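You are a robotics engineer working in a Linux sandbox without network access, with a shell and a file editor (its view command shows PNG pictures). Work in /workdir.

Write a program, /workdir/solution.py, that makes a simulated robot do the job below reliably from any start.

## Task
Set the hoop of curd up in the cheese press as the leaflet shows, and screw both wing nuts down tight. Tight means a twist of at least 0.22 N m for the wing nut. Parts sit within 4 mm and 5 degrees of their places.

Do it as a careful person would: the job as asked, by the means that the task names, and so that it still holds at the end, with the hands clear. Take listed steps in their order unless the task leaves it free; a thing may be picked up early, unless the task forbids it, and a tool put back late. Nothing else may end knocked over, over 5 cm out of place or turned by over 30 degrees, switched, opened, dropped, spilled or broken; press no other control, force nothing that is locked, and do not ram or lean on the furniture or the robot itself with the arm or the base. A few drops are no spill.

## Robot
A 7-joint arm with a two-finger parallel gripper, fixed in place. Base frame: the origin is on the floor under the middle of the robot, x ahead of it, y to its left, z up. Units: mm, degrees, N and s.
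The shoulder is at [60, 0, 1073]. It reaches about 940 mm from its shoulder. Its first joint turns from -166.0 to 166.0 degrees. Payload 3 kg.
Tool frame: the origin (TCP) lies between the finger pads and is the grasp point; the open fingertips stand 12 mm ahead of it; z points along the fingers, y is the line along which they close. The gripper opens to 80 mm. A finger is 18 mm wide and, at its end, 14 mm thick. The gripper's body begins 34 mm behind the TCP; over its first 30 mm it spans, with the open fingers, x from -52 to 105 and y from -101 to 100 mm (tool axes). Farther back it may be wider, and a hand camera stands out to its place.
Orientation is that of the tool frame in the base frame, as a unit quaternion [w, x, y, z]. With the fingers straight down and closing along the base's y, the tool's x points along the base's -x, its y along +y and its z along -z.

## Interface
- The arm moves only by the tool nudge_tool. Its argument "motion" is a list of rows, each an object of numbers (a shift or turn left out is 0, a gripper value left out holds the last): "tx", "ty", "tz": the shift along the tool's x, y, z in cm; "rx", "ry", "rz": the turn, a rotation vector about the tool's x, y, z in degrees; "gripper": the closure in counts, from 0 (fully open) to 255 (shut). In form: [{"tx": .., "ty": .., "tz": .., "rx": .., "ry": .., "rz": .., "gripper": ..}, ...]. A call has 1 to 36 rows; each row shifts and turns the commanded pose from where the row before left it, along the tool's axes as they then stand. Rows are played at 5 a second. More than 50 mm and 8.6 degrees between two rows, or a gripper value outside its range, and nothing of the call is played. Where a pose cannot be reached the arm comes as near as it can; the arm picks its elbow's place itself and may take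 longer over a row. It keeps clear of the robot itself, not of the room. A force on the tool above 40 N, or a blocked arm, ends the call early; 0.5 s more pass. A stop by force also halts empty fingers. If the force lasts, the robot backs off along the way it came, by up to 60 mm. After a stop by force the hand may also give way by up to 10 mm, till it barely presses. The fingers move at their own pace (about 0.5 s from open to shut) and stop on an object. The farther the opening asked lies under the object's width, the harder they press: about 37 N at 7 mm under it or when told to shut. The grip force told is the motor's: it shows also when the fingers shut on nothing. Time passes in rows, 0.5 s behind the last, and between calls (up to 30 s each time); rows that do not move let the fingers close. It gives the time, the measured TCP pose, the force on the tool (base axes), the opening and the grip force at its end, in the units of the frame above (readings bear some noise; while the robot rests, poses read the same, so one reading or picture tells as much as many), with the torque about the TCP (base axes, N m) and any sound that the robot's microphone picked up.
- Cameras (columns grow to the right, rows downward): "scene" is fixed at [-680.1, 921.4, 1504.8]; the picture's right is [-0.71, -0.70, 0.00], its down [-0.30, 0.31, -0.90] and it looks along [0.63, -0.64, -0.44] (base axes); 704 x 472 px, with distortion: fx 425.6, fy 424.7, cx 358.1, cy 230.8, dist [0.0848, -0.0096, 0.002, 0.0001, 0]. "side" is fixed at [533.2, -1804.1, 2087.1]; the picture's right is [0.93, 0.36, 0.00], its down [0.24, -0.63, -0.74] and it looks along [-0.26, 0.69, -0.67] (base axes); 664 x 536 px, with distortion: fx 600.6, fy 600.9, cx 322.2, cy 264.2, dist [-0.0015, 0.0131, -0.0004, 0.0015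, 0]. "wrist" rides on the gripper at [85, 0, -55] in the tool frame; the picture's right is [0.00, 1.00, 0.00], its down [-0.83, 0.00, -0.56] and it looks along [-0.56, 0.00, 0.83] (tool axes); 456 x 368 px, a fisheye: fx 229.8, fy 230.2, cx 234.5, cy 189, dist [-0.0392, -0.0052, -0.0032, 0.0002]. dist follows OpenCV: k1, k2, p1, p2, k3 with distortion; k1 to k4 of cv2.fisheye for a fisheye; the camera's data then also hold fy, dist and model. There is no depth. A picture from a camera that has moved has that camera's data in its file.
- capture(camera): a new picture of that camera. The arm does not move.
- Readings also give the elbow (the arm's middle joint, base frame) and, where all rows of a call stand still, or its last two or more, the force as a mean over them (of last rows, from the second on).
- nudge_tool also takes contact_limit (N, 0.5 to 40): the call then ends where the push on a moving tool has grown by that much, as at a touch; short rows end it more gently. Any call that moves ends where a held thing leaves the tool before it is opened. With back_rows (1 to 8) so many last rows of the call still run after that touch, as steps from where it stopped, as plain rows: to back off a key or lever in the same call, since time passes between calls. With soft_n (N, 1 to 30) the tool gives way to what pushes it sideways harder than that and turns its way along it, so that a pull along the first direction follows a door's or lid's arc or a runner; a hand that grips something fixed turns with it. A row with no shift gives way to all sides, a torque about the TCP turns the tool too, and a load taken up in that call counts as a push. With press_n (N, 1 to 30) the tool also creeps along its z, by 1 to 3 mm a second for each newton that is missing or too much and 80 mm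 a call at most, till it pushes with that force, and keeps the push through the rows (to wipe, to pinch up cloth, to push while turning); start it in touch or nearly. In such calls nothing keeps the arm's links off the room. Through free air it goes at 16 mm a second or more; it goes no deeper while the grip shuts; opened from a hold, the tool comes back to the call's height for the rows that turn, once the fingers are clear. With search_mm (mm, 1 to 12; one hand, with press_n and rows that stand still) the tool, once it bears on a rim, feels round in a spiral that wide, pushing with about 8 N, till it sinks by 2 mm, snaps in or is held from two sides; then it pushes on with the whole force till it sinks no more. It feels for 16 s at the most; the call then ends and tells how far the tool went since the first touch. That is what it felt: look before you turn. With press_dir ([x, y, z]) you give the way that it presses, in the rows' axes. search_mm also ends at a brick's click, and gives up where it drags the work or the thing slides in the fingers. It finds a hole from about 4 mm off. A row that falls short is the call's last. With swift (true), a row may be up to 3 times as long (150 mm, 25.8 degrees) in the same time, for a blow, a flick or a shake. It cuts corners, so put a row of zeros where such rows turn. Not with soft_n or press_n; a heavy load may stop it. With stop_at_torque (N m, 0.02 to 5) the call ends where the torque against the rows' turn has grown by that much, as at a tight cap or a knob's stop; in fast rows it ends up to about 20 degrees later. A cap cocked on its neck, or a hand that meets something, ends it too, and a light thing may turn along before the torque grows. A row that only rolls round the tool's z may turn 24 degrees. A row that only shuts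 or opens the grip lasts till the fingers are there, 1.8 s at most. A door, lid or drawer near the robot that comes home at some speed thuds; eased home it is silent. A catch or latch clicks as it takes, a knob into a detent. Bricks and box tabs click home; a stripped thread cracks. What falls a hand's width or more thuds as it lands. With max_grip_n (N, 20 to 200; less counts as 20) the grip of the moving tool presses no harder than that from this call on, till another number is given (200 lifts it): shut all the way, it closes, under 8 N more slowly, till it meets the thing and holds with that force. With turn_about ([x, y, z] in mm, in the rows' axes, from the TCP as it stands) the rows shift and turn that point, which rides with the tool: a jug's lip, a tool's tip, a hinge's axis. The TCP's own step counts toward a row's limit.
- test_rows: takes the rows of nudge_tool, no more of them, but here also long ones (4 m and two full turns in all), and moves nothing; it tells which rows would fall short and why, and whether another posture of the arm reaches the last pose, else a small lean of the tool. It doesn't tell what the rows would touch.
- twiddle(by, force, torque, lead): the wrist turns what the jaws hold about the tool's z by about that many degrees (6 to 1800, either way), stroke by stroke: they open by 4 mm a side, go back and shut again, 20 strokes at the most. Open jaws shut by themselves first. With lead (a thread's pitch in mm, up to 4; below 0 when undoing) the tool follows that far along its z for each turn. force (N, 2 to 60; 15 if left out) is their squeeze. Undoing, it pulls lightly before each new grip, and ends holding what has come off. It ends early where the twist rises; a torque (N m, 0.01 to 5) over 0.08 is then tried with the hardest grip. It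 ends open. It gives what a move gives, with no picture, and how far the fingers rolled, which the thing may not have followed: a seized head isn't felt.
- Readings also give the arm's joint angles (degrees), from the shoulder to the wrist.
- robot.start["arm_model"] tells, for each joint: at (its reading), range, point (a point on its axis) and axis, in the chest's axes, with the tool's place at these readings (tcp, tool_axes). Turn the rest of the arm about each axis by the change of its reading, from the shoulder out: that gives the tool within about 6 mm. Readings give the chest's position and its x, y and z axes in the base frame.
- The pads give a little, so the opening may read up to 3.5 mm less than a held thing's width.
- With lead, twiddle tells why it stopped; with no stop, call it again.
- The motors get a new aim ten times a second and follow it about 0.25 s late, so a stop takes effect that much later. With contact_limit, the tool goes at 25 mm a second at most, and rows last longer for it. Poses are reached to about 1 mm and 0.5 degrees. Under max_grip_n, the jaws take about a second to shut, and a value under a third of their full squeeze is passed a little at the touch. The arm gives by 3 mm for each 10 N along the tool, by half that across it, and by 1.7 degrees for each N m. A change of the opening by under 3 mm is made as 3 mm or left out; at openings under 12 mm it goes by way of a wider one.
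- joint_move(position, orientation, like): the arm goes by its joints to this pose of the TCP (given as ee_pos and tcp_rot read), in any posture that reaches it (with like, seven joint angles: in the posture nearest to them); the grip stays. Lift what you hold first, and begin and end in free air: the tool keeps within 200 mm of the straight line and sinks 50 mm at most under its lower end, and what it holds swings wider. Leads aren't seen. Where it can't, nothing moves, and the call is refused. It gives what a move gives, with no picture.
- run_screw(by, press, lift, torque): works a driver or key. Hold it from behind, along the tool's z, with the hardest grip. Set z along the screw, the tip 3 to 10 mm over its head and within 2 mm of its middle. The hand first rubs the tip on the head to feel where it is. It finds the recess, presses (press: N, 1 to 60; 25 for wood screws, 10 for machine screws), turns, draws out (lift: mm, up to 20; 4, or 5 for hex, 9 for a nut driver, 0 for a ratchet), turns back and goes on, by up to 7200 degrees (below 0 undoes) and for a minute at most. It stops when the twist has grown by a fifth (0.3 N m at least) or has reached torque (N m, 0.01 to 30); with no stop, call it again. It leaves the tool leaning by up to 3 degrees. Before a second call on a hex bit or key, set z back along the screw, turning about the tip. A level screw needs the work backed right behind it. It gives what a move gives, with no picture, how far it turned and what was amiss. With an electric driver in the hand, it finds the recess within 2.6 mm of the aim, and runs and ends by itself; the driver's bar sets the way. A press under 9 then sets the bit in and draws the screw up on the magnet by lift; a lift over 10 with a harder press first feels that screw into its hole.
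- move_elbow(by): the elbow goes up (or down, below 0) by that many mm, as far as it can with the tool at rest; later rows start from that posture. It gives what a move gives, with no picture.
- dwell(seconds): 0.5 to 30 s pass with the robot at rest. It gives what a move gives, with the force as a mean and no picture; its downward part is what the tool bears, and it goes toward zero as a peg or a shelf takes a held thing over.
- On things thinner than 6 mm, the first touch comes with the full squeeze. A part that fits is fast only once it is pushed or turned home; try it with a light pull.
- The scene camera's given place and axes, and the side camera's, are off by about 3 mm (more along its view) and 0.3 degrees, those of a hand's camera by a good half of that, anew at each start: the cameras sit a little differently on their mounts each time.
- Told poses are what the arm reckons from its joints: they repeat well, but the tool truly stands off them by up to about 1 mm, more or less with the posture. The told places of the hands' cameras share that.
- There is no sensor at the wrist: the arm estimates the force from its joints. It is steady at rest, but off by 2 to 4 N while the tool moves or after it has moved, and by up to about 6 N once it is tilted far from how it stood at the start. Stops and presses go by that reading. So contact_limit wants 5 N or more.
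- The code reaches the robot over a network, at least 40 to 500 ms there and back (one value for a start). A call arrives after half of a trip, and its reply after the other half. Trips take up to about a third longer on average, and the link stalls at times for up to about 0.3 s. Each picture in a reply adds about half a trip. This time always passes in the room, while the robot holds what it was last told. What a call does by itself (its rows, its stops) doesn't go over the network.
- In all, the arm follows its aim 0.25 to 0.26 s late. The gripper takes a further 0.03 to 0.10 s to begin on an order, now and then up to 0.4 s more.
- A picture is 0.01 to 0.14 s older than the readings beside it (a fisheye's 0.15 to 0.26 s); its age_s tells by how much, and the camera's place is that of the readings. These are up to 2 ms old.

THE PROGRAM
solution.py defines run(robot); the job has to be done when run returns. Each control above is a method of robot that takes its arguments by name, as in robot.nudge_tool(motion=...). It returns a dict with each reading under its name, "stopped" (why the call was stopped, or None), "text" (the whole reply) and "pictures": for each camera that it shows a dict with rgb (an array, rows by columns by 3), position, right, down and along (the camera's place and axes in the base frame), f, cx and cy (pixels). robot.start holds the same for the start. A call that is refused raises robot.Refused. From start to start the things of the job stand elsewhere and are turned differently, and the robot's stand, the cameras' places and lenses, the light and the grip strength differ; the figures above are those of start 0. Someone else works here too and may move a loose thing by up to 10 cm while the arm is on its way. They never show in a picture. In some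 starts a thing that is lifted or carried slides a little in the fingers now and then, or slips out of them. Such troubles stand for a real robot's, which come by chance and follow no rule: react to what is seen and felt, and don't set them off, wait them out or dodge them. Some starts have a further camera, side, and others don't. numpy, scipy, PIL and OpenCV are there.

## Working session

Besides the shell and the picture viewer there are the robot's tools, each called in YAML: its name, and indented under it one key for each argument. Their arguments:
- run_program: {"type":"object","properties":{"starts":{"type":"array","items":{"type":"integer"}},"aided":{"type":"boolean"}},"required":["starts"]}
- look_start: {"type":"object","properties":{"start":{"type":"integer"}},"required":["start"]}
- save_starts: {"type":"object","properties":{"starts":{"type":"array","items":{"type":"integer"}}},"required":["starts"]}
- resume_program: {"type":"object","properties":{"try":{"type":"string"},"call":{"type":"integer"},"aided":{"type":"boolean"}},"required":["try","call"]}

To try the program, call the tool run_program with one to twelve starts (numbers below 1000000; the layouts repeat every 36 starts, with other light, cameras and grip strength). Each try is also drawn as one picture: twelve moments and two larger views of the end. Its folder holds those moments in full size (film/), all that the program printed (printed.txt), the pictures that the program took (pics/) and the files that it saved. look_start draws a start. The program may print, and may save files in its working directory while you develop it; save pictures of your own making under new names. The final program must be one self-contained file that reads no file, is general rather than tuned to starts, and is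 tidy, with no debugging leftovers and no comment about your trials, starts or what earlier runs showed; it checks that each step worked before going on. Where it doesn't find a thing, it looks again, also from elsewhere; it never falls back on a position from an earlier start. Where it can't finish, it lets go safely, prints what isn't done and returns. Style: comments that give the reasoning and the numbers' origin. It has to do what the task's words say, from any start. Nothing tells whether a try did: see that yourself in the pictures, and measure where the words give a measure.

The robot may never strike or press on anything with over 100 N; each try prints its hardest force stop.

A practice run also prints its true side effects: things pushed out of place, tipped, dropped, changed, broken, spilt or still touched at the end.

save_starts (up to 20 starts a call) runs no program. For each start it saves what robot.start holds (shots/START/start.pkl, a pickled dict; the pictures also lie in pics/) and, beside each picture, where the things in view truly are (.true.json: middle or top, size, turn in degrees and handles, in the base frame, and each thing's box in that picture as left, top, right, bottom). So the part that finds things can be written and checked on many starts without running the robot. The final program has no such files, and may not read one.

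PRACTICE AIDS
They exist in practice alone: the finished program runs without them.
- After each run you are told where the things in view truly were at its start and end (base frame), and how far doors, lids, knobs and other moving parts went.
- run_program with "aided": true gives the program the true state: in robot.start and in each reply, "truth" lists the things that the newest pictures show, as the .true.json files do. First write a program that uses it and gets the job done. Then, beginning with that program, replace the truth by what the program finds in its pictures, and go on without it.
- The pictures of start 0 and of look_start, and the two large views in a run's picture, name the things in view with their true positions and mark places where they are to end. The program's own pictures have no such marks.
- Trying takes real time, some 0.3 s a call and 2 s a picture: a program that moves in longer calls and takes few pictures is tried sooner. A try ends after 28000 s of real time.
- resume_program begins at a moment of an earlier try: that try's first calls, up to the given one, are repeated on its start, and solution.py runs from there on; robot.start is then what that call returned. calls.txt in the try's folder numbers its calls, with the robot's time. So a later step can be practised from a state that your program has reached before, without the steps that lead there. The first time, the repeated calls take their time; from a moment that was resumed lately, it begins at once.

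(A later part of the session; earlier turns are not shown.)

```bash
cd /workdir; cat src/60_grips.py src/70_scene.py
```

```text
# ---------------------------------------------------------------- grips and seats

DOWN = np.diag([-1.0, 1, -1])       # the tool pointing straight down
PAD = 4.0                           # the middle of the pads lies this far ahead of the TCP
HUB_GRIP = Pose(Z * 14.5, DOWN)     # on a nut: wings along the tool's x, fingertips 2.5 mm over its underside


SHIFT_ONLY = 100.0                  # the cost of grips that serve only to move a part to a better place


class Grip:
    """The tool's pose in a part's axes, and the part's pose in the tool's once the pads have squared it.

    Grips that differ only by a turn about the part's axis share a family."""

    def __init__(self, tool, held, width, cost, family):
        self.tool, self.held, self.width, self.cost, self.family = tool, held, width, cost, family
        self.release = width + 10


@functools.cache
def grips(kind):
    found = []
    ends = [Pose()] + [Pose(Z * kind.height, spin(0, 180))] * (kind in (SPRING, COLLAR, BAR))    # alike either way up

    def add(pads, width, pitches, turns=range(0, 360, 15), backs=(0,), rolls=(0,), cost=0.0, frame=np.eye(3), squared=False):
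        """The pads' middle at a point; the tool pitched about the closing line, drawn back and rolled."""
        def tool(pitch, back, roll):
            R = frame @ spin(0, roll) @ DOWN @ spin(1, pitch)
            return Pose(np.array(pads) - (PAD + back) * R[:, 2], R)

        for pitch, back, roll in itertools.product(pitches, backs, rolls):
            price, family = cost + 0.08 * abs(pitch) + 0.5 * back + 0.3 * abs(roll - rolls[0]), len(found)
            at, held = tool(pitch, back, roll), tool(pitch, back, 0 if squared else roll)
            found.extend(Grip(end @ Pose(R=spin(2, a)) @ at, (Pose(R=spin(2, a)) @ held).inv(), width, price, family)
                         for a in turns for end in ends)

    slight, any_pitch = (0, -10, 10, -20, 20, 30), range(-90, 91, 10)
    if kind is PAN:         # its wall leans out by 12 degrees, and the pan hangs level only if the pads do too
        add((0, 55.4, 15), 4, slight, rolls=(-12,))
        add((0, -55.4, 15), 4, slight, rolls=(12,))
    elif kind in (CUP, HOOP):
        wall, height = (47.0, 26) if kind is CUP else (43.0, 80)
        for side in (-1, 1):
            add((0, side * wall, height), 3, slight)
    elif kind is FOLLOWER:
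        add((0, 0, 29), 24, range(-50, 61, 10))
    elif kind is BLOCK:
        add((0, 0, 25), 43.4, range(-180, 180, 10), backs=(0, 5))
    elif kind is BAR:       # off its middle, so that the hand passes the rod and the fingers miss the hoop
        for x, cost in ((-38, 0), (-30, 2), (-48, 2)):
            add((x, 0, 11.5), 29.6, (0, -10, 10), turns=(0, 180), cost=cost)
    elif kind is SPRING:
        add((0, 0, 20), 17.6, any_pitch, backs=(0, 4, 6, 8))
        add((0, 0, 21), 17.6, slight, rolls=(0, -10, 10, -20, 20), cost=1, squared=True)
        add((0, 0, 15), 30, range(-40, 41, 10), turns=(0, 180), backs=(5, 7), cost=SHIFT_ONLY, frame=spin(0, 90))
    elif kind is COLLAR:
        add((0, 0, 3), 23.6, any_pitch, backs=(0, 3, 6, 8))
    else:                   # only an upright hand on the hub can turn the nut; one that lies is taken by its wings' tips
        add((0, 0, 10.5), 19.6, (0,), turns=(0, 180))
        add((0, 0, 10.5), 19.6, range(-50, 51, 10), turns=(0, 180), backs=(0, 3), cost=SHIFT_ONLY)
        add((0, 0, 17), 45.5, range(-180, 180, 10), turns=(0, 180), backs=(0, 3, 5, 7), rolls=(0, -8, 8, -15, 15),
            cost=SHIFT_ONLY + 10, frame=spin(2, 90))
    return found


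def best_first(candidates, appraise):
    """Yields the results of appraise, the cheapest first, and appraises no more candidates than that needs.

    Candidates are (cost, item); appraise(item) gives None, or a further cost and a result."""
    waiting = []
    for cost, item in sorted(candidates, key=lambda c: c[0]) + [(np.inf, None)]:
        while waiting and waiting[0][0] <= cost:
            yield waiting.pop(0)[1]
        appraisal = item and appraise(item)
        if appraisal:
            waiting = sorted(waiting + [(cost + appraisal[0], appraisal[1])], key=lambda w: w[0])


class Seat:
    """Where a part goes: the pose of its underside, and how far over that it starts to engage."""

    def __init__(self, kind, pose, depth=0.0, in_press=True):
        self.kind, self.pose, self.depth, self.in_press = kind, pose, depth, in_press

    def turned(self, degrees):
        middle = self.pose @ self.kind.middle
        return Pose(middle, spin(2, degrees)) @ Pose(-middle) @ self.pose

    def hover(self, tool):
        return tool + Z * (self.depth + (9 if self.in_press else 25))

    @staticmethod
    def away(tool):
        return tool + tool.axis * -45

    def tools(self, room, grip, held, now):
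        """Yields the poses in which the hand can set the part down, the best first."""
        def appraise(tool):
            clear = room.clear([tool, self.away(tool)], Body(grip.release))
            clear = min(clear, room.clear([tool, self.hover(tool)], Body(grip.width))) if clear >= 0 else clear
            postures = clear >= 0 and room.postures(tool)
            return postures and (0.6 * max(0, 6 - clear) + postures[0][0]
                                 + 0.05 * max(0, room.chain.stretch(self.hover(tool)) - 660), tool)

        tools = [self.turned(a) @ held.inv() for a in range(0, 360, 180 if self.kind is BAR and self.in_press else 15)]
        return best_first([(0.02 * norm(now.gap_to(t)[3:]), t) for t in tools if t.axis[2] < 0.1], appraise)


# The leaflet's order. Heights are over the board, by touch: of the part's underside in its seat, and of
# the rim, knob or rod end that it first meets. Last comes the part that it has to be centred on.
STEPS = [(PAN, 0, DECK, 35, None), (CUP, 0, 29, 42, None), (HOOP, 0, 34, 57, CUP), (FOLLOWER, 0, 94, 124, HOOP),
         (BLOCK, 0, 118, 134, FOLLOWER), (BAR, 0, 154, ROD_TOP, None)] \
    + [(kind, x, z, ROD_TOP, None) for kind, z in ((SPRING, 172), (COLLAR, 202), (NUT, 216.5)) for x in (ROD_X, -ROD_X)]


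# ---------------------------------------------------------------- what is where

# Places to look from, in the board's axes: x, y, height and turn of the tool. The first three cover the
# top; their turns and the jaws' openings differ, which lets the camera's error on its seat be told apart.
LOOKOUTS = [(-190, -85, 270, 30, 50), (20, -85, 270, 0, 80), (265, -85, 270, -30, 25),
            (300, -30, 200, -70, 80), (-260, -30, 240, 60, 80), (130, -140, 270, 25, 80), (-90, -140, 270, -25, 80),
            (230, 40, 290, 50, 80), (-190, 40, 290, -50, 80)]
PARTS = [HOOP, CUP, PAN, BAR, FOLLOWER, BLOCK, SPRING, COLLAR, NUT]     # large ones first: they hide the others


class Scene:
    """Looks, and keeps track of the press, of what sits in it and of the loose parts."""

    def __init__(self, robot, arm):
        self.robot, self.arm, self.mount = robot, arm, Pose()
        self.board = self.finder = self.base = None
        self.stack, self.loose = [], []

    @property
    def press(self):
        return [self.base] + self.stack

    def room(self, without=None):
        return Room(self.arm.chain, self.board, [t for t in self.press + self.loose if t is not without])

    def look(self):
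        self.arm.rest()     # the picture is up to a quarter of a second old
        return View(self.robot.capture(camera="wrist")["pictures"]["wrist"], self.arm.tool, self.arm.gap, self.mount)

    def look_from(self, lookouts):
        views = []
        for x, y, z, yaw, gap in lookouts:
            pose = self.board.pose @ Pose((x, y, z), spin(2, 90 + yaw) @ DOWN)
            plan = self.room().plan(self.arm.q, self.arm.aim, [pose], Body(self.arm.gap))
            if plan:
                self.arm.travel(plan[0])
                self.arm.jaws(gap)
                views.append(self.look())
        return views

    def overview(self):
        near_right = (self.board.pose.inv() @ self.arm.tool.p)[0] > 20
        return self.look_from(LOOKOUTS[2::-1] if near_right else LOOKOUTS[:3])

    def begin(self):
        """Find the board and the press, correct the camera's seat, and find the parts."""
        arm = self.arm
        views = [View(p, arm.tool if name == "wrist" else None, arm.gap) for name, p in self.robot.start["pictures"].items()]
        pose = guess_board(views)
        for degrees in (70, -140, -70):
            if pose is None:
                arm.play(arm.roll(degrees, 15))
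                views.append(self.look())
                pose = guess_board(views)
        if pose is None:
            raise Trouble("the parts board isn't in sight")
        # Until the press is seen, the hand keeps higher than its rods and clear of the board's middle.
        self.board, self.base = Thing(BOARD, pose), Thing(BASE, pose)
        views = self.overview()
        self.board.pose = guess_board(views) or pose
        board = Mover([self.board], 1)
        board.move(slide(views, board, grid(steps(16, 2), steps(16, 2), [0], [0], [0], steps(2, 1)), [])[0])
        mount = Mover([Thing(FINGER, Pose())], (1.5, 1.5, 2, 0.2, 0.2, 0.2), centre=np.zeros(3))
        level_spread = (5, 5, 0.15, 0.02, 0.02, 1)
        fit(views, [Mover([self.board], level_spread)], [], (6, 4, 2), mount)
        self.mount, self.finder = mount.things[0].pose, Finder(self.board, views)
        for more in [[]] + [[lookout] for lookout in LOOKOUTS[3:]]:
            views += self.look_from(more)
            found = self.finder.search(BASE, 1, views, [])
            if found and found[0][0] > 0.35:
                break
        else:
            raise Trouble("the press isn't in sight")
        self.base = found[0][1]
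        self.take_stock(views)
        fit(views, [Mover([self.board], level_spread), Mover([self.base], level_spread)], self.loose, (2, 1.5), mount)
        self.mount = mount.things[0].pose

    def take_stock(self, views, kinds=PARTS):
        """Search the pictures for the parts that are unaccounted for."""
        for kind in kinds:
            missing = sum(step[0] is kind for step in STEPS) - sum(t.kind is kind for t in self.stack + self.loose)
            if missing > 0:
                self.loose += [thing for _, thing in self.finder.search(kind, missing, views, self.press + self.loose)]

    def survey(self):
        """Look over the whole top anew, as after a slip."""
        views = self.overview()
        self.sight_press(views[len(views) // 2:][:1])
        self.loose = []
        self.take_stock(views)
        return views

    def wanted(self, kind):
        """The loose parts of a kind; if none is known, look for them from one place after another."""
        views = []
        for lookout in [None] + LOOKOUTS[3:]:
            if not any(t.kind is kind for t in self.loose):
                views += self.look_from([lookout]) if lookout else self.survey()
                self.take_stock(views, [kind])
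        return [t for t in self.loose if t.kind is kind]

    def relocate(self, thing, view):
        """Check a loose part in a close picture, and its neighbours: any of them may have been moved.

        Returns the part at its present place, or None if it is gone."""
        others = [t for t in self.press + self.loose if t is not thing]
        self.loose.remove(thing)
        same = Thing(thing.kind, thing.pose)
        self.finder.refine([view], same, others, (5, 3, 1.5))
        found = [(self.finder.judge([view], same, others), same)]
        if found[0][0] < SURE + 0.1 or thing.kind is BLOCK:
            found += [(score - 0.03 * (thing.kind is not BLOCK), t)
                      for score, t in self.finder.search(thing.kind, 1, [view], others, thing.middle)]
        score, thing = found[-1] if thing.kind is BLOCK and found[-1][0] > SURE else max(found, key=lambda f: f[0])
        if score < 0.33:
            return None
        thing.pose = nearest(thing, same.pose)
        for old in [t for t in self.loose if norm(t.middle - thing.middle) < 220 and view.shows(t.middle[None], self.press)[0]]:
            others = [t for t in self.press + self.loose + [thing] if t is not old]
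            new = Thing(old.kind, old.pose)
            self.finder.refine([view], new, others)
            if self.finder.judge([view], new, others) < LIKELY:
                for score, new in self.finder.search(old.kind, 1, [view], others, old.middle):
                    old.pose = new.pose if score > SURE else old.pose
        self.loose.append(thing)
        return thing

    def move_press(self, pose):
        step = pose @ self.base.pose.inv()
        self.base.pose = pose
        for thing in self.stack:
            thing.pose = step @ thing.pose

    def sight_press(self, views, others=()):
        """Fit the base and its rods to the pictures, and move along what sits in it. True if they bear it out.

        Its height and tilt are a little free too: they take up the arm's own error in this posture."""
        before = Pose(level(self.base.pose.p) + Z * self.board.pose.p[2], spin(2, heading(self.base.pose.R[:, 0])))
        others = list(others) + self.loose + self.stack
        for anew in (False, True):
            self.move_press(before)
            for _, found in self.finder.search(BASE, 1, views, others[:len(others) - len(self.stack)], before.p) if anew else ():
                self.move_press(found.pose @ Pose(R=spin(2, 180 * (found.pose.R[:, 0] @ before.R[:, 0] < 0))))
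            base = Thing(BASE, self.base.pose)
            base.pose += slide(views, Mover([base], 1), grid(steps(4, 0.4), steps(4, 0.4), [0], [0], [0], [0]), others)[0][:3]
            fit(views, [Mover([base], (1.5, 1.5, 0.4, 0.05, 0.05, 0.6), centre=base.pose @ (0, 0, 100))], others, (2.5, 1.5))
            self.move_press(base.pose)
            if agreement(views, base, others)[0] > 0.3:
                return True
        self.move_press(before)
        return False

    def sight_held(self, view, held):
        """The held part as the picture shows it, in the base's axes, and its score.

        One picture hardly tells how far off a part is, but between the pads it can only slide downward,
        and pivot about the closing line if it hangs off to one side. The bar is long enough to tell by itself."""
        tool = view.tool
        down = tool.R.T @ -Z
        axes = tool.R @ spin(1, np.degrees(np.arctan2(down[0], down[2])))
        spread, pivots = (0.2, 0.5, 0.8, 0.3, 0.3, 0.3), [0]
        if held.kind in (PAN, CUP, HOOP):
            spread = (0.2, 0.8, 0.8, 2.5, 1.0, 0.5)
        elif held.kind is BAR:
            spread, pivots = (1.5, 0.5, 1.5, 0.3, 3, 0.1), steps(14, 1)
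        moves = grid([0], [0], steps(14, 0.5) + 8, [0], pivots, [0]) @ np.kron(np.eye(2), axes.T)
        best = (0.0, None)
        for searching in (False, True):
            thing = Thing(held.kind, tool @ held.pose)
            mover = Mover([thing], 1, centre=tool @ (PAD * Z))
            for _ in range(2 * searching):
                mover.move(slide([view], mover, moves, [])[0])
            fit([view], [Mover([thing], spread, axes, tool @ (PAD * Z))], [], (4, 2, 1.5))
            best = max(best, (self.finder.judge([view], thing, []) - 0.05 * searching + 1e-6, thing), key=lambda b: b[0])
        return best[1], best[0]

    def sight_seated(self, view, thing, hiding=()):
        """Fit a part that stands in the press. Its score."""
        others = [t for t in self.press if t is not thing] + list(hiding)
        spread = (1.0, 1.0, 0.4, 0.5, 0.5, 0)
        if thing.kind is BAR:
            spread = (0.5, 0.5, 1, 0.5, 2.5, 0.3)
        elif thing.kind in (SPRING, COLLAR, NUT):   # it rides up or down with the bar, and a nut may stand at any turn
            spread = (0.3, 0.3, 1.5, 1.5, 1.5, 5)
            tries = [Thing(thing.kind, thing.pose @ Pose(R=spin(2, a))) for a in range(0, 180 if thing.kind is NUT else 1, 10)]
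            slid = [slide([view], Mover([t], 1), grid([0], steps(1, 1), steps(9, 0.5), [0], [0], [0]), others) for t in tries]
            best = int(np.argmax([score for _, score in slid]))
            thing.pose = tries[best].pose + slid[best][0][:3]
        fit([view], [Mover([thing], spread, self.base.pose.R, thing.pose.p)], others, (4, 2, 1.5))
        return self.finder.judge([view], thing, others)
```

```bash
cd /workdir; cat src/80_job.py
```

```text
# ---------------------------------------------------------------- the job

TOUCH = 6           # N; the force reading is off by up to 4 N while the arm moves
PITCH = 1.25        # mm per turn of the rods' M8 thread
FREE_RUN = 1980     # degrees; a nut meets its collar after 6.5 mm, or 1870 degrees, and binds 290 later
TIGHT = 0.42        # N m as read: the 0.22 asked, and the reading is off by up to 0.17


class Job:
    def __init__(self, robot):
        self.arm = Arm(robot)
        self.scene = Scene(robot, self.arm)
        self.held = self.grip = None    # the part in the hand, in the tool's axes, and how it is held
        self.done = []

    # ------------------------------------------------------------ choosing

    def seat(self, step):
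        kind, x, z, entry, host = step
        pose = self.scene.base.pose @ Pose((x, 0, z))
        for thing in self.scene.stack:
            if thing.kind is host:
                off = level(thing.pose.p - pose.p)      # half a millimetre of the play goes toward the press's middle
                pose += unit(off) * max(0, norm(off) - 0.5)
        return Seat(kind, pose, entry - z)

    def rests(self, thing, rest):
        """Seats on free spots of the mat, near the robot, for a part tilted so."""
        scene, R = self.scene, spin(0, rest)
        spots = scene.board.pose @ grid(steps(240, 40), [-100, -65], [0])
        free = scene.room(thing).tree.query(spots + Z * 20)[0] - thing.kind.radius
        order = np.argsort(np.linalg.norm(spots - self.arm.chain.shoulder, axis=1) - 6 * np.minimum(free, 45))
        return [Seat(thing.kind, scene.finder.lay(thing.kind, R, spots[i]).pose, in_press=False) for i in order[:2] if free[i] > 8]

    def carry_plan(self, room, q, start, grip, held, seat, repose):
        """The tool's pose at the seat and the steps that lead to the hover over it, or None."""
        body, plans = Body(grip.width, held), []
        for tool in itertools.islice(seat.tools(room, grip, held.pose, start), 8):
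            plan = room.plan(q, start, [seat.hover(tool), tool, seat.away(tool)], body, repose)
            if plan:
                plans.append((plan[1][6], tool, plan[0]))
                # A nut has to be turned a good way before the first change of grip.
                if held.kind is not NUT or not seat.in_press or -130 < plan[1][6] < -60:
                    return plans[-1][1:]
        return min(plans, key=lambda p: abs(p[0] + 110))[1:] if plans else None

    def holds(self, thing, room, seats):
        """Yields (grip, opening, pose to look from, pose to grip at) for the ways to take a part, the best first."""
        rest, fitting = self.scene.room(thing), {}

        def appraise(grip):
            tool = thing.pose @ grip.tool
            for extra, gap, back in ((0, 17, -tool.axis), (1, 17, Z), (3, 9, -tool.axis), (4, 9, Z)):
                before, gap = tool + back * 55, grip.width + gap
                clear = room.clear([tool, before], Body(gap))
                if clear >= 0:
                    if grip.family not in fitting:
                        fitting[grip.family] = any(any(seat.tools(rest, grip, grip.held, tool)) for seat in seats)
                    postures = fitting[grip.family] and room.postures(tool)
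                    if postures and rest.clear([tool, self.lifted(thing, tool)], Body(grip.width)) >= 0:
                        return (extra + postures[0][0] + 1.2 * max(0, 3.5 - clear)
                                + 0.08 * max(0, room.chain.stretch(tool) - 680), (grip, gap, before, tool))
                    break
            return None

        candidates = []
        for grip in grips(thing.kind):
            R = thing.pose.R @ grip.tool.R
            if R[2, 2] < -0.4 and abs(R[2, 1]) < 0.36 and (grip.cost < SHIFT_ONLY or not seats[0].in_press) \
                    and room.chain.reaches(thing.pose @ grip.tool):
                candidates.append((grip.cost + 0.08 * angle(R[:, 2], -Z) + 0.025 * norm(rotvec(R @ self.arm.aim.R.T)), grip))
        return best_first(candidates, appraise)

    def choose(self, thing, seats):
        """A way to take the part that also lets the hand set it into one of the seats: (hold, seat, steps) or None."""
        room, rest = self.scene.room(), self.scene.room(thing)
        for count, hold in enumerate(itertools.islice(self.holds(thing, room, seats), 25)):
            grip, gap, before, tool = hold
            lifted = self.lifted(thing, tool)
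            plan = room.plan(self.arm.q, self.arm.aim, [before, tool, lifted], Body(min(gap, self.arm.gap)))
            for seat in seats if plan else ():
                if self.carry_plan(rest, plan[1], lifted, grip, Thing(thing.kind, grip.held), seat, count > 2):
                    return hold, seat, plan[0]
        return None

    def lifted(self, thing, tool):
        """40 mm up, which clears the pegs, or out of the press; at full stretch it draws in on the way."""
        height = (self.scene.base.pose.inv() @ thing.pose.p)[2]
        entry = next(step[3] for step in STEPS if step[0] is thing.kind) if height > 20 else 0
        return rise(self.arm.chain, tool, tool.p[2] + max(40, entry + 12 - height))[-1]

    def decide(self, things, step):
        """(part, hold, seat, steps): straight into the press if that can be done, else to a better place on the mat."""
        for rest in (None, 0, 90):
            for thing in things:
                seats = [self.seat(step)] if rest is None else self.rests(thing, rest) if rest == 0 or thing.tilt > 45 else []
                choice = seats and self.choose(thing, seats)
                if choice:
                    return (thing, *choice)
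        raise Trouble(f"no way to grip the {step[0].name}")

    # ------------------------------------------------------------ taking and setting down

    def reach(self, step):
        """Bring the open hand before a part for this step, and look at it from there: (part, grip, pose to grip at, seat)."""
        arm, scene, seen = self.arm, self.scene, None
        for _ in range(6):
            things = [seen] if seen else sorted(scene.wanted(step[0]), key=lambda t: t.tilt > 45)
            if not things:
                raise Trouble(f"the {step[0].name} isn't in sight")
            thing, (grip, gap, before, tool), seat, plan = self.decide(things, step)
            if gap < arm.gap - 3:
                arm.jaws(gap)
            arm.travel(plan)
            if gap > arm.gap + 3:
                arm.jaws(gap)
            seen = scene.relocate(thing, scene.look())
            if seen:
                tool = seen.pose @ thing.pose.inv() @ tool
                off = before.gap_to(tool)
                if norm(seen.middle - thing.middle) < 12 and norm(off[3:]) < 12 \
                        and scene.room().clear([tool, tool + before.p - (thing.pose @ grip.tool).p], Body(gap)) > -1:
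                    return seen, grip, tool, seat
        raise Trouble(f"the {step[0].name} isn't where it was seen")

    def pick(self, step):
        """Take a part for this step, and tell where it is to go."""
        arm = self.arm
        thing, grip, tool, seat = self.reach(step)
        gap, shift = arm.gap, arm.aim.p - tool.p
        arm.line(tool + unit(min((-tool.axis, Z), key=lambda way: angle(way, shift))) * 45)
        self.approach(tool)
        arm.jaws(0)
        self.scene.loose.remove(thing)
        # The pads centre and square the part; along them it stays where it stood.
        miss = arm.tool.inv() @ tool
        self.held = Thing(thing.kind, Pose(miss.p * [1, 0, 1], spin(1, rotvec(miss.R)[1])) @ grip.held)
        self.grip = grip
        self.check_grip(gap)
        done = arm.line(self.lifted(thing, arm.aim), mm=10)
        self.check_grip(gap)
        if not done:
            raise Trouble(f"stopped while lifting: {arm.stopped}")
        return seat

    def approach(self, tool):
        """Go to a grip with open jaws, ready to stop at a touch."""
        arm, start = self.arm, self.arm.aim
        for _ in range(2):      # a stop in free air is the force reading's noise, so try once more
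            if arm.line(tool, mm=5, contact_limit=TOUCH):
                return arm.settle(tool, 0.8, 1.0)
            if norm(arm.tool.p - tool.p) < 3:       # a fingertip on the table
                return arm.line(arm.aim + Z * 0.8)
        arm.line(start)
        raise Trouble("the fingers met something on their way to a grip")

    def check_grip(self, gap=None):
        """The opening reads up to 3.5 mm under the width of what is held, and 0 on nothing."""
        if not max(self.grip.width - 4, 1.0) < self.arm.gap < self.grip.width + 3:
            name, self.held = self.held.kind.name, None
            self.arm.jaws(gap or self.grip.release)
            raise Trouble(f"the {name} isn't in the fingers")

    def line_up(self, step, seat):
        """Carry the part to the hover over its seat and centre it by sight. Returns the tool's pose at the seat."""
        arm, scene, tool, aside = self.arm, self.scene, None, []
        for _ in range(5):
            room = scene.room()
            if tool is None or room.clear([tool, seat.hover(tool)], Body(self.grip.width)) < -1.5:
                choice = self.carry_plan(room, arm.q, arm.aim, self.grip, self.held, seat, False) \
                    or self.carry_plan(room, arm.q, arm.aim, self.grip, self.held, seat, True)
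                if not choice:
                    raise Trouble(f"no way to bring the {seat.kind.name} to its place")
                tool = choice[0]
                try:
                    arm.travel(choice[1])
                finally:
                    self.check_grip()
            else:
                arm.line(seat.hover(tool))
                self.check_grip()
            if seat.in_press and seat.kind is BAR and not aside:
                aside = self.look_aside()
            view = scene.look()
            thing, score = scene.sight_held(view, self.held)
            if score > LIKELY:
                self.held.pose = view.tool.inv() @ thing.pose
            if seat.in_press:
                view.hand.append(thing)
                if not scene.sight_press(aside + [view]):
                    raise Trouble("the press isn't where it was")
                seat = self.seat(step)
            now = view.tool @ self.held.pose
            turns = (0, 180) if seat.kind is BAR and seat.in_press else [twist(now.R @ seat.pose.R.T)]
            tool = min((seat.turned(a) @ self.held.pose.inv() for a in turns), key=lambda t: norm(view.tool.gap_to(t)[3:]))
            off = view.tool.gap_to(seat.hover(tool))
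            if norm(off[:3]) < 5 and norm(off[3:]) < 4 or not seat.in_press:
                return tool, seat
        raise Trouble(f"the {seat.kind.name} doesn't keep still in the fingers")

    def look_aside(self):
        """The held bar hides the far rod, so the press's turn is taken from a picture from beside the hover."""
        arm, scene, hover = self.arm, self.scene, self.arm.aim
        across = scene.base.pose.R[:, 1] * np.sign(scene.base.pose.R[:, 1] @ (arm.chain.shoulder - hover.p))
        aside, room = hover + 75 * across + 25 * Z, scene.room()
        if room.trace(arm.q, between(hover, aside)) is None or room.clear([hover, aside], Body(arm.gap, self.held)) < 0:
            return []
        arm.line(aside)
        view = scene.look()
        view.hand.append(Thing(BAR, view.tool @ self.held.pose))
        arm.line(hover)
        self.check_grip()
        return [view]

    def lower(self, tool, seat):
        """Lower the part into its seat. True if the hand may let go.

        Most parts are lowered till they bear. The bar would rock on the block and wedge on the rods if one
        end were pushed, so it and what goes on it are only brought to their height."""
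        arm, kind = self.arm, seat.kind
        if seat.in_press:
            arm.line(tool + Z * (seat.depth + 4))
            arm.settle(tool + Z * (seat.depth + 4), 0.3, 0.2 if kind is BAR else 0.5)
        end = 0.5 if seat.in_press and kind in (BAR, SPRING, COLLAR) else -4
        searched = kind is BAR or not seat.in_press     # the bar would pivot in the pads instead of feeling
        for _ in range(3):
            arm.line(arm.aim + Z * (tool.p[2] + end - arm.tool.p[2]), mm=3, contact_limit=TOUCH)
            self.check_grip()
            over = arm.tool.p[2] - tool.p[2]
            if over < (min(3.0, 0.5 * seat.depth) if seat.in_press else 5):
                return True
            if over > seat.depth - 4.5 and not searched:
                searched = True
                arm.play([arm.aim] * 2, press_n=3, search_mm=4, press_dir=(arm.aim.R.T @ -Z).tolist())
        # What is well on its rod, but canted by the grip, slides home when it is let go.
        return seat.in_press and kind in (SPRING, COLLAR) and over < seat.depth - 8

    def set_down(self, step, seat):
        """Bring the held part to rest in a seat. The hand still holds it."""
        for _ in range(3):
            tool, seat = self.line_up(step, seat)
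            if self.lower(tool, seat):
                return seat
            self.arm.line(self.arm.aim + Z * (seat.hover(tool).p[2] - self.arm.aim.p[2]), mm=8)
        raise Trouble(f"the {seat.kind.name} doesn't go into its place")

    def let_go(self, seat):
        """Open the hand and draw it back. Returns the part where it was left."""
        arm = self.arm
        thing = Thing(seat.kind, arm.tool @ self.held.pose)
        thing.pose = Pose(level(thing.pose.p) + Z * seat.pose.p[2], swing(thing.pose.axis, seat.pose.axis) @ thing.pose.R) \
            if seat.in_press else thing.pose
        self.held = None
        arm.line(arm.aim + Z * 0.7)     # so that the pads don't drag on it
        arm.jaws(self.grip.release)
        arm.line(seat.away(arm.aim), mm=10)
        return thing

    def verify(self, step, thing):
        """Look at a part that was left in the press, and enter it there if it sits right."""
        scene = self.scene
        view = scene.look()
        scene.sight_press([view], [thing])
        score = scene.sight_seated(view, thing)
        off = thing.pose.p - scene.base.pose @ (step[1], 0, step[2])
        rides = thing.kind in (SPRING, COLLAR, NUT)     # till the nuts are down, the bar's ends may be 7 mm up or down
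        if score < LIKELY or norm(off[:2]) > 3.8 or abs(off[2]) > (9 if rides else 3.5) or thing.tilt > (15 if rides else 4.5):
            if score > 0.35:
                scene.loose.append(thing)
            raise Trouble(f"the {thing.kind.name} doesn't sit right")
        scene.stack.append(thing)

    def put_in(self, step):
        """One step of the leaflet; a part that can't go straight in is first set down on the mat."""
        for _ in range(4):
            seat = self.set_down(step, self.pick(step))
            if not seat.in_press:
                self.scene.loose.append(self.let_go(seat))
            elif step[0] is NUT:
                return self.start_nut(step, seat)
            else:
                return self.verify(step, self.let_go(seat))
        raise Trouble(f"the {step[0].name} stays out of reach")

    # ------------------------------------------------------------ the nuts

    def grip_nut(self, nut):
        """Take a nut that stands on a rod by its hub, from above."""
        arm, scene = self.arm, self.scene
        for looked in (False, True):
            rod = scene.base.pose @ (np.sign((scene.base.pose.inv() @ nut.pose.p)[0]) * ROD_X, 0, ROD_TOP)
            upright = Pose(level(rod) + Z * nut.pose.p[2], spin(2, heading(nut.pose.R[:, 0])))
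            room = scene.room(nut)
            tools = [upright @ Pose(R=spin(2, a)) @ HUB_GRIP for a in (0, 180)]
            plans = [(plan[1][6], tool, plan[0]) for tool in tools
                     for plan in [scene.room().plan(arm.q, arm.aim, [tool + Z * 40, tool], Body(arm.gap))] if plan]
            if not plans or room.clear([tools[0]], Body(58)) < 0:
                raise Trouble("no way to a nut on its rod")
            _, tool, plan = min(plans, key=lambda p: norm(arm.aim.gap_to(p[1])[3:]) if looked else abs(p[0] + 100))
            arm.travel(plan)
            if not looked:
                arm.jaws(58)
                view = scene.look()
                scene.sight_press([view])
                if scene.sight_seated(view, nut) < LIKELY:
                    scene.stack.remove(nut)
                    raise Trouble("a nut isn't on its rod")
        self.approach(tool)
        arm.settle(tool)
        arm.jaws(0)

    def wind(self, degrees, step, limit):
        """Turn the held nut, in half turns with a change of grip between. Tells how far, if the twist stopped it."""
        arm, turned = self.arm, 0.0
        while turned < degrees - 1:
            if arm.q[6] > 45:   # the wrist's last joint ends at 119 degrees; at 58 mm the jaws pass the wings
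                back = arm.roll(-180, 22.5)
                if not arm.play([58] + back + [back[-1], 0]) or not 15 < arm.gap < 30:
                    raise Trouble("the hand lost the nut")
            stroke, before = min(degrees - turned, 36 * step, 70 - arm.q[6]), arm.tool
            if not arm.play(arm.roll(stroke, step, PITCH * stroke / 360), stop_at_torque=limit):
                return turned + max(0.0, -twist(arm.tool.R @ before.R.T))
            turned += stroke
        return None

    def leave_nut(self, nut):
        arm = self.arm
        nut.pose = arm.tool @ HUB_GRIP.inv()
        arm.jaws(58)
        arm.line(arm.aim + Z * 40, mm=10)
        view = self.scene.look()
        self.scene.sight_press([view])
        return self.scene.sight_seated(view, nut)

    def start_nut(self, step, seat):
        """Run a nut that bears on a rod's end down to its collar. It is tightened when both are on."""
        arm, scene = self.arm, self.scene
        if angle(arm.tool.axis, -Z) < 3 and self.grip.width < 25 and norm(self.held.pose.p[:2]) < 2 and arm.q[6] < 10:
            nut, self.held = Thing(NUT, arm.tool @ self.held.pose), None
            scene.stack.append(nut)
        else:
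            nut = self.let_go(seat)
            self.verify(step, nut)
            self.grip_nut(nut)
        try:
            # 2.5 turns sink it by 3.1 mm, which the camera can tell from not at all.
            for _ in range(3):
                self.wind(900, 22.5, 0.3)
                seen = self.leave_nut(nut)
                if seen < LIKELY:
                    raise Trouble("the nut has come off its rod")
                sunk = step[2] - (scene.base.pose.inv() @ nut.pose.p)[2]
                self.grip_nut(nut)
                if sunk > 1.5:
                    self.wind(FREE_RUN - 900, 22.5, 0.3)
                    return self.leave_nut(nut)
            raise Trouble("the nut doesn't take the thread")
        except Trouble:
            scene.stack = [t for t in scene.stack if t is not nut]
            raise

    def tighten(self, nut):
        """Turn a nut slowly till the twist reads tight. Tells how far it was turned.

        The hub slips in the pads from 0.12 N m on, and after 42 degrees the wings bear on the fingers. The
        nut binds hard, and from 0.55 N m the press would turn on the mat; hence the small last steps."""
        arm, turned = self.arm, 0.0
        self.grip_nut(nut)
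        while turned < 1500:
            stopped_at = self.wind(360, 2.0, 0.3)
            turned += 360 if stopped_at is None else stopped_at
            for _ in range(0 if stopped_at is None else 8):
                arm.rest()
                if arm.torque[2] >= TIGHT:
                    self.leave_nut(nut)
                    return turned
                arm.play(arm.roll(0.6, 0.6))
        self.leave_nut(nut)
        raise Trouble("a nut doesn't bind")

    # ------------------------------------------------------------ the whole

    def free_hand(self):
        """After trouble: set down what is held, open the jaws and rise."""
        arm = self.arm
        for rest in (0, 90):
            for seat in self.rests(self.held, rest) if self.held else ():
                try:
                    if self.held:
                        self.scene.loose.append(self.let_go(self.set_down(None, seat)))
                except Trouble:
                    pass
        if not self.held:
            if 10 < arm.gap < 30 and arm.reply["grasp_force"] > 10:     # still on a nut's hub
                arm.jaws(58)
            arm.line(arm.aim + arm.aim.axis * -30, mm=5, contact_limit=TOUCH + 4)

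    def attempt(self, name, action, *arguments):
        for tries_left in range(2, -1, -1):
            try:
                result = action(*arguments)
                self.done.append(name)
                return result
            except Trouble as trouble:
                print(f"{name}: {trouble}")
                self.free_hand()
                if self.held or not tries_left:
                    raise
                in_press = [t for t in self.scene.loose if t.pose.p[2] > self.scene.base.pose.p[2] + 20]
                self.scene.survey()
                self.scene.loose += in_press

    def work(self):
        self.scene.begin()
        for step in STEPS:
            self.attempt(step[0].name, self.put_in, step)
        # The bar rocks on the block, so both nuts bind together. One that turned on a good way after
        # the other was tightened may have shifted the stack, so then the other is tried again.
        nuts = [t for t in self.scene.stack if t.kind is NUT][::-1]
        for i in range(4):
            if self.attempt("tightening", self.tighten, nuts[i % 2]) < 90 and i > 0:
                break

    def stand_clear(self):
        arm = self.arm
        if self.scene.base and not self.held:
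            room, body = self.scene.room(), Body(arm.gap)
            plan = room.plan(arm.q, arm.aim, [room.hub(arm.aim, body) + Z * 30], body)
            if plan:
                arm.travel(plan[0])


def run(robot):
    job = Job(robot)
    try:
        job.work()
    except (Trouble, robot.Refused) as trouble:
        left = ([step[0].name for step in STEPS] + ["tightening"] * 2)[len(job.done):]
        print(f"Stopped: {trouble}. Not done: {', '.join(left)}.")
    try:
        job.stand_clear()
    except (Trouble, robot.Refused) as trouble:
        print(f"The hand couldn't move away: {trouble}.")
```

```bash
cd /workdir; cat dev/build.py dev/log.py dev/fake.py dev/world.py dev/lg.sh dev/vis.py
```

```text
import sys,glob,pickle
"""build.py [extra files...] : concatenates src/*.py (+ extras) into solution.py"""
s=''.join(open(f).read() for f in sorted(glob.glob('/workdir/src/*.py')))
for f in sys.argv[1:]:
    t=open(f).read()
    if 'MODEL' in t and 'MODEL=' not in s: s+='\nMODEL='+repr(pickle.load(open('/workdir/shots/0/start.pkl','rb'))['arm_model'])+'\n'
    s+=t
open('/workdir/solution.py','w').write(s)


# ---- DEV LOGGING (not part of the solution)
import pickle, time, traceback, sys
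_NAMES={'press base':'BASE','drip pan':'PAN','drain cup':'CUP','cheese hoop':'HOOP','follower disc':'FOLLOWER','pusher block':'BLOCK','cross bar':'BAR','press spring':'SPRING','brass collar':'COLLAR','wing nut':'NUT'}
_L={'f':None,'n':0,'t':0,'truth':None,'looks':0,'job':None}
np.set_printoptions(precision=1,suppress=True,linewidth=200)
def _log(*a):
    if _L['f'] is None: _L['f']=open('log.txt','w')
    print(f"[{_L['n']:4d} {_L['t']:6.1f}]",*a,file=_L['f'],flush=True)
def _dump(t): return None if t is None else (t.kind.name,t.pose.p.copy(),t.pose.R.copy())
def _state(sc): return dict(board=_dump(sc.board),base=_dump(sc.base),stack=[_dump(t) for t in sc.stack],loose=[_dump(t) for t in sc.loose],mount=(sc.mount.p.copy(),sc.mount.R.copy()))
def _err(t):
    if t is None: return 'None'
    c=[x for x in _L['truth'] or [] if globals().get(_NAMES.get(x['name'],'')) is t.kind]
    s=f"{t.kind.name} tilt{t.tilt:.1f}"
    if not c: return s+f' at{t.middle}'
    ref=t.middle if t.kind is not BASE else t.pose@(0,0,110)
    x=min(c,key=lambda x:norm(np.array(x['centre'])-ref)); d=ref-np.array(x['centre'])
    s+=f"/{x['tilt']} err{d}"
    if t.kind in(BASE,BAR,NUT) and t.tilt<45: s+=f" dyaw{(heading(t.pose.R[:,0])-x['yaw']+90)%180-90:.1f}"
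    return s
class _Spy:
    def __init__(s,r): s.r=r; s.start=r.start; s.Refused=r.Refused
    def __getattr__(s,k):
        f=getattr(s.r,k)
        def g(**a):
            _L['n']+=1; rep=f(**a); _L['t']=rep.get('time_s',_L['t'])
            if k=='capture':
                _L['truth']=rep.get('truth'); _L['pic']=rep['pictures']
            elif rep.get('stopped') or 'search_mm' in a or k in('joint_move','move_elbow','twiddle'):
                _log('  ',k,{x:y for x,y in a.items() if x not in('motion','position','orientation','like','press_dir')},'STOP',str(rep.get('stopped'))[:150],'F',rep['wrist_force'],'T',rep['ft_torque'],'gap',rep['finger_gap'],'q',np.round(rep['joint angles']))
            return rep
        return g
def _wrap(cls,name,show,before=None):
    f=getattr(cls,name)
    def g(self,*a,**k):
        t0=time.process_time()
        if before: before(self,a)
        try: r=f(self,*a,**k)
        except Trouble as e: _log(name,'TROUBLE',e); raise
        dt=time.process_time()-t0
        try: s=show(self,a,r)
        except Exception: s='logerr '+traceback.format_exc()
        if s is not None: _log(name,s,f'cpu{dt:.1f}' if dt>1.5 else '')
        return r
    setattr(cls,name,g)
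def _look(sc,a,v):
    job=_L['job']; pic={k:x for k,x in v.lens.items() if k!='rgb'}
    pickle.dump(dict(lens=pic,png=cv2.imencode('.png',np.ascontiguousarray(v.lens['rgb']))[1],ee=v.tool.p,R=v.tool.R,gap=v.gap,truth=_L['truth'],state=_state(sc),held=_dump(job.held),q=sc.arm.q,caller=sys._getframe(2).f_code.co_name),open(f"L{_L['n']:04d}.pkl",'wb'))
_wrap(Scene,'look',_look)
_wrap(Scene,'begin',lambda s,a,r:f"mount {np.r_[s.mount.p,rotvec(s.mount.R)*10]} base {_err(s.base)}\n     "+'\n     '.join(_err(t) for t in s.loose))
_wrap(Scene,'survey',lambda s,a,r:'\n     '+'\n     '.join(_err(t) for t in s.loose))
_wrap(Scene,'relocate',lambda s,a,r:_err(r)+('' if r is None else f' moved {norm(r.middle-a[0].middle):.1f}'))
_wrap(Scene,'sight_press',lambda s,a,r:f'{r} {_err(s.base)}')
_wrap(Scene,'sight_held',lambda s,a,r:f'score {r[1]:.2f} {_err(r[0])} slid {a[1].pose.gap_to(a[0].tool.inv()@r[0].pose)}')
_wrap(Scene,'sight_seated',lambda s,a,r:f'score {r:.2f} {_err(a[1])} in press {s.base.pose.inv()@a[1].pose.p}')
_wrap(Job,'decide',lambda s,a,r:f"{r[0].kind.name} tilt{r[0].tilt:.0f} at{(s.scene.board.pose.inv()@r[0].middle)} lean{angle(r[1][3].axis,-Z):.0f} pitch{angle(r[1][0].tool.axis,-Z):.0f} cost{r[1][0].cost:.1f} gap{r[1][1]:.0f} press={r[2].in_press} steps{len(r[3])}")
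_wrap(Job,'pick',lambda s,a,r:f'gap {s.arm.gap} F{s.arm.force}')
_wrap(Job,'lower',lambda s,a,r:f'{r} off {a[0].gap_to(s.arm.tool)} F{s.arm.force} gap {s.arm.gap} q{np.round(s.arm.q)}')
_wrap(Job,'wind',lambda s,a,r:f'{a} -> {r} T{s.arm.torque.tolist()} F{s.arm.force} gap {s.arm.gap} q7 {s.arm.q[6]}')
_wrap(Job,'tighten',lambda s,a,r:f'{r}')
_wrap(Job,'put_in',lambda s,a,r:f'==== done {a[0][0].name}',lambda s,a:pickle.dump(dict(_state(s.scene),done=list(s.done),aim=(s.arm.aim.p,s.arm.aim.R)),open(f"S{_L['n']:04d}.pkl",'wb')))
_wrap(Arm,'rest',lambda s,a,r:f'T{s.torque.tolist()}' if sys._getframe(2).f_code.co_name=='tighten' else None)
_init=Job.__init__
def _i(s,r): _L['job']=s; _init(s,r)
Job.__init__=_i
_run=run
def run(robot):
    try: _run(_Spy(robot))
    except Exception: _log(traceback.format_exc()); print(traceback.format_exc()[-120:])
    _log('END cpu',time.process_time())
# kinematic stand-in with the truth as vision: tests the planning on a layout.  fake.py N [N...]
from vis import *
class Fake:
    class Refused(Exception): pass
    def __init__(s,n):
        s.start=world.start(n); a=S.Arm(s); s.chain=a.chain; s.T=a.tool; s.q=a.q; s.gap=80; s.t=0; s.tq=0
    def rep(s,stop=None):
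        x,y,z,w=S.Rotation.from_matrix(s.T.R).as_quat()
        return {'ee_pos':s.T.p,'tcp_rot':[w,x,y,z],'joint angles':s.q,'finger_gap':s.gap,'wrist_force':[0,0,0],'ft_torque':[0,0,.5],'stopped':stop,'text':'','time_s':round(s.t,1),'grasp_force':0}
    def nudge_tool(s,motion,**k):
        assert 0<len(motion)<=36
        for r in motion:
            p=np.array([r.get(c,0)*10 for c in('tx','ty','tz')]);v=np.array([r.get(c,0) for c in('rx','ry','rz')]); assert S.norm(p)<=50 and (S.norm(v)<=8.6 or S.norm(v[:2])<1e-6),(p,v)
            s.T=s.T@S.Pose(p,S.from_rotvec(v)); q=s.chain.follow(s.q,s.T); assert q is not None,('unreachable',s.q); s.q=q; s.t+=.2
            if 'gripper' in r: s.gap=80*(1-r['gripper']/255) if r['gripper']<255 else s.width(); s.t+=.4
            if k.get('stop_at_torque') and abs(v[2])<3: return s.rep('torque')
        s.t+=.7
        return s.rep()
    def joint_move(s,position,orientation,like):
        s.q=np.array(like); s.T=s.chain.forward(s.q)[0]; s.t+=4; s.log.append('JM'); return s.rep()
    def dwell(s,seconds): s.t+=seconds; return s.rep()
def test(n):
    r=Fake(n); job=S.Job(r); sc=job.scene; b,P=world.layout(S,n); r.log=[]
    for t in P:
        if t.kind is S.NUT and t.tilt>50:
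            m=t.middle; R=t.pose.R@S.turn(S.Z,-15); t.pose=S.Pose(m-R@t.kind.middle,R)
    def begin():
        sc.board=b; sc.base=[t for t in P if t.kind is S.BASE][0]; sc.finder=S.Finder.__new__(S.Finder); sc.finder.board=b
        assert len(sc.overview())==3; sc.loose=[t for t in P if t is not sc.base]
        for t in sc.loose:
            if t.tilt<1 or t.tilt>50: t.pose=sc.finder.lay(t.kind,t.pose.R if t.tilt>50 or t.kind in(S.NUT,S.BAR) else np.eye(3),t.middle).pose
    sc.begin=begin; sc.look=lambda:types.SimpleNamespace(tool=job.arm.tool,hand=[]); sc.relocate=lambda t,v:t; sc.sight_press=lambda *a:True
    sc.sight_held=lambda v,h:(S.Thing(h.kind,v.tool@h.pose),1); sc.sight_seated=lambda v,t:1
    def fail(): raise SystemError
    sc.survey=fail; last=[0]; d0=job.decide
    def decide(*a):
        t0=time.time(); c=d0(*a); g=c[1][0]; last[0]=g.width; lean=S.angle(c[1][3].axis,-S.Z); dt=time.time()-t0
        tag=f"{c[0].kind.name.split()[-1][:4]}{'' if c[0].tilt<45 else '_L'}{'' if c[2].in_press else '>MAT'}:{lean:.0f}/{S.angle(g.tool.axis,-S.Z):.0f}"+(f'[{dt:.0f}s]' if dt>2.5 else '')
        if (lean>13 or dt>2.5 or not c[2].in_press) and tag not in r.log[-1:]: r.log.append(tag)
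        return c
    job.decide=decide; r.width=lambda:last[0] if not any(t.kind is S.NUT and S.norm(t.pose.p-r.T.p)<30 for t in sc.stack) else 19
    t0=time.time(); res='ok'
    try: job.work(); job.stand_clear()
    except SystemError: res='FAILED'
    except AssertionError as e: res=f'ASSERT {e} {job.done[-1:]}'
    print(n,res,f'sim{r.t:.0f} cpu{time.time()-t0:.0f}',' '.join(r.log),flush=True)
for n in sys.argv[1:]: test(int(n))
"""True layouts as Things (needs the solution's namespace as S)."""
import json,glob,pickle,numpy as np
from truth import things
NAMES={'press base':'BASE','drip pan':'PAN','drain cup':'CUP','cheese hoop':'HOOP','follower disc':'FOLLOWER','pusher block':'BLOCK','cross bar':'BAR','press spring':'SPRING','brass collar':'COLLAR','wing nut':'NUT'}
def convert(S,t):
    k=getattr(S,NAMES[t['name']]); c=np.array(t['centre'],float); R=S.turn(S.Z,t['yaw'])
    if t['tilt']>60:
        R=R@(S.turn(S.X,90))
    elif t['tilt']>2 and 'handles' in t:
        R=S.turn(np.cross(S.Z,S.level(np.array(t['handles'][0])-c)+1e-3),t['tilt'])@R
    elif t['tilt']<=2: c[2]=t['foot_top_z'][0]+k.height/2
    return S.Thing(k,S.Pose(c-R@k.middle,R))
def layout(S,s):
    T=things(s%36); parts=[convert(S,t) for t in T if t['name'] in NAMES]
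    c=sorted([t.pose.p for t in parts if t.kind is S.COLLAR],key=lambda p:p[0]*.0-p[1]); yaw=-90 if s%36==24 else -45
    board=S.Pose([*((c[0]+c[1])/2)[:2],752],S.turn(S.Z,yaw))@S.Pose((-177.5,35,0))
    for t in parts:     # a follower on the board's edge leans away from the board
        if t.kind is S.FOLLOWER and t.tilt>2:
            q=board.inv()@t.middle; out=np.array([np.sign(q[0])*(abs(q[0])>300),np.sign(q[1])*(abs(q[1])>120),0.])
            m=t.middle; R=S.turn(np.cross(S.Z,board.R@out),t.tilt); t.pose=S.Pose(m-R@t.kind.middle,R)
    return S.Thing(S.BOARD,board),parts
def start(s): return pickle.load(open(f'/workdir/shots/{s}/start.pkl','rb'))
#!/bin/bash
# lg.sh run from-pattern [n] : compact log
cut -c1-330 /workdir/runs/$1/log.txt | sed -e "s/stopped in row \([0-9]*\): the force.*/row \1/" -e 's/; the commanded pose is now the measured one//' -e 's/press base //' -e 's/nudge_tool //' -e 's/   */ /g' | cut -c1-170 | sed -n "/$2/,\$p" | head -${3:-60}
import sys,time,glob,pickle,os; sys.path[:0]=['/workdir','/workdir/dev']
import numpy as np, cv2, types
np.set_printoptions(precision=2,suppress=True,linewidth=200)
S=types.ModuleType('S'); exec(compile(''.join(open(f).read() for f in sorted(glob.glob('/workdir/src/*.py'))),'src','exec'),S.__dict__)
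import world
def load(f,mount=None):
    d=pickle.load(open(f,'rb')); v=S.View(d['pictures']['wrist'],S.Pose(d['ee'],d['R']),d['gap'],mount or S.Pose()); v.name=f.split('/')[-1][:-4]; v.truth=d.get('truth'); return v
def truths(v): return [world.convert(S,t) for t in v.truth if t['name'] in world.NAMES]
def draw(v,things,others=(),size=300,whole=False,dots=True,pad=8):
    pts=np.vstack([v.project((v.bare() if t.kind is S.FINGER else v).outline(t,[o for o in list(things)+list(others) if o is not t],2.0)[0]) for t in things])
    if whole or not len(pts): c=np.array([228,184]);h=228
    else: c=((pts.min(0)+pts.max(0))/2).astype(int); h=int(max(np.ptp(pts,axis=0))/2+pad)
    z=size/(2*h); M=np.array([[z,0,-(c[0]-h)*z],[0,z,-(c[1]-h)*z]])
    im=cv2.warpAffine(np.ascontiguousarray(v.lens['rgb'][...,::-1]),M,(size,size),flags=cv2.INTER_CUBIC)
    for u in (pts@M[:,:2].T+M[:,2]) if dots else []: cv2.circle(im,(int(u[0]*8),int(u[1]*8)),6,(0,255,0),-1,cv2.LINE_AA,3)
    return im
def label(im,s): cv2.putText(im,s,(3,12),0,.42,(0,0,0),3); cv2.putText(im,s,(3,12),0,.42,(0,255,255),1); return im
def sheet(ims,name='a',w=6):
    ims=list(ims)
    while len(ims)%w: ims.append(ims[0]*0)
    cv2.imwrite(f'/workdir/view/{name}.png',np.vstack([np.hstack(ims[i:i+w]) for i in range(0,len(ims),w)]))
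def mvec(m): return np.r_[m.p,S.rotvec(m.R)]
def mounter(p=None,spread=(1.5,1.5,2,.25,.25,.25)): return S.Mover([S.Thing(S.FINGER,p or S.Pose())],spread,centre=np.zeros(3))
KINDS={k.name:k for k in (S.BASE,S.PAN,S.CUP,S.HOOP,S.FOLLOWER,S.BLOCK,S.BAR,S.SPRING,S.COLLAR,S.NUT,S.BOARD)}
def undump(d): return d and S.Thing(KINDS[d[0]],S.Pose(d[1],d[2]))
def look(run,n):
    """(view, scene, held) of a logged look"""
    d=pickle.load(open(f'/workdir/runs/{run}/L{n:04d}.pkl' if isinstance(n,int) else n,'rb')); st=d['state']
    lens=dict(d['lens'],rgb=cv2.imdecode(d['png'],1)); v=S.View(lens,S.Pose(d['ee'],d['R']),d['gap'],S.Pose(*st['mount'])); v.truth=d['truth']; v.caller=d['caller']; v.q=d['q']; v.name=f'{run[-2:]}:{n if isinstance(n,int) else int(n[-8:-4])}'
    sc=S.Scene.__new__(S.Scene); sc.board,sc.base=undump(st['board']),undump(st['base']); sc.stack=[undump(t) for t in st['stack']]; sc.loose=[undump(t) for t in st['loose']]; sc.mount=v.mount
    sc.finder=S.Finder.__new__(S.Finder); sc.finder.board=sc.board; sc.finder.white=white(run,sc.board)
    return v,sc,undump(d['held'])
_W={}
def white(run,board):
    if run not in _W:
        ds=[pickle.load(open(f,'rb')) for f in sorted(glob.glob(f'/workdir/runs/{run}/L*.pkl'))[:4]]
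        b=undump(ds[-1]['state']['board'])
        _W[run]=S.Finder(b,[S.View(dict(d['lens'],rgb=cv2.imdecode(d['png'],1)),S.Pose(d['ee'],d['R']),d['gap']) for d in ds[:3]]).white
    return _W[run]
def looks(run,caller=None):
    for f in sorted(glob.glob(f'/workdir/runs/{run}/L*.pkl')):
        if caller is None or pickle.load(open(f,'rb'))['caller']==caller: yield look(run,f)
```

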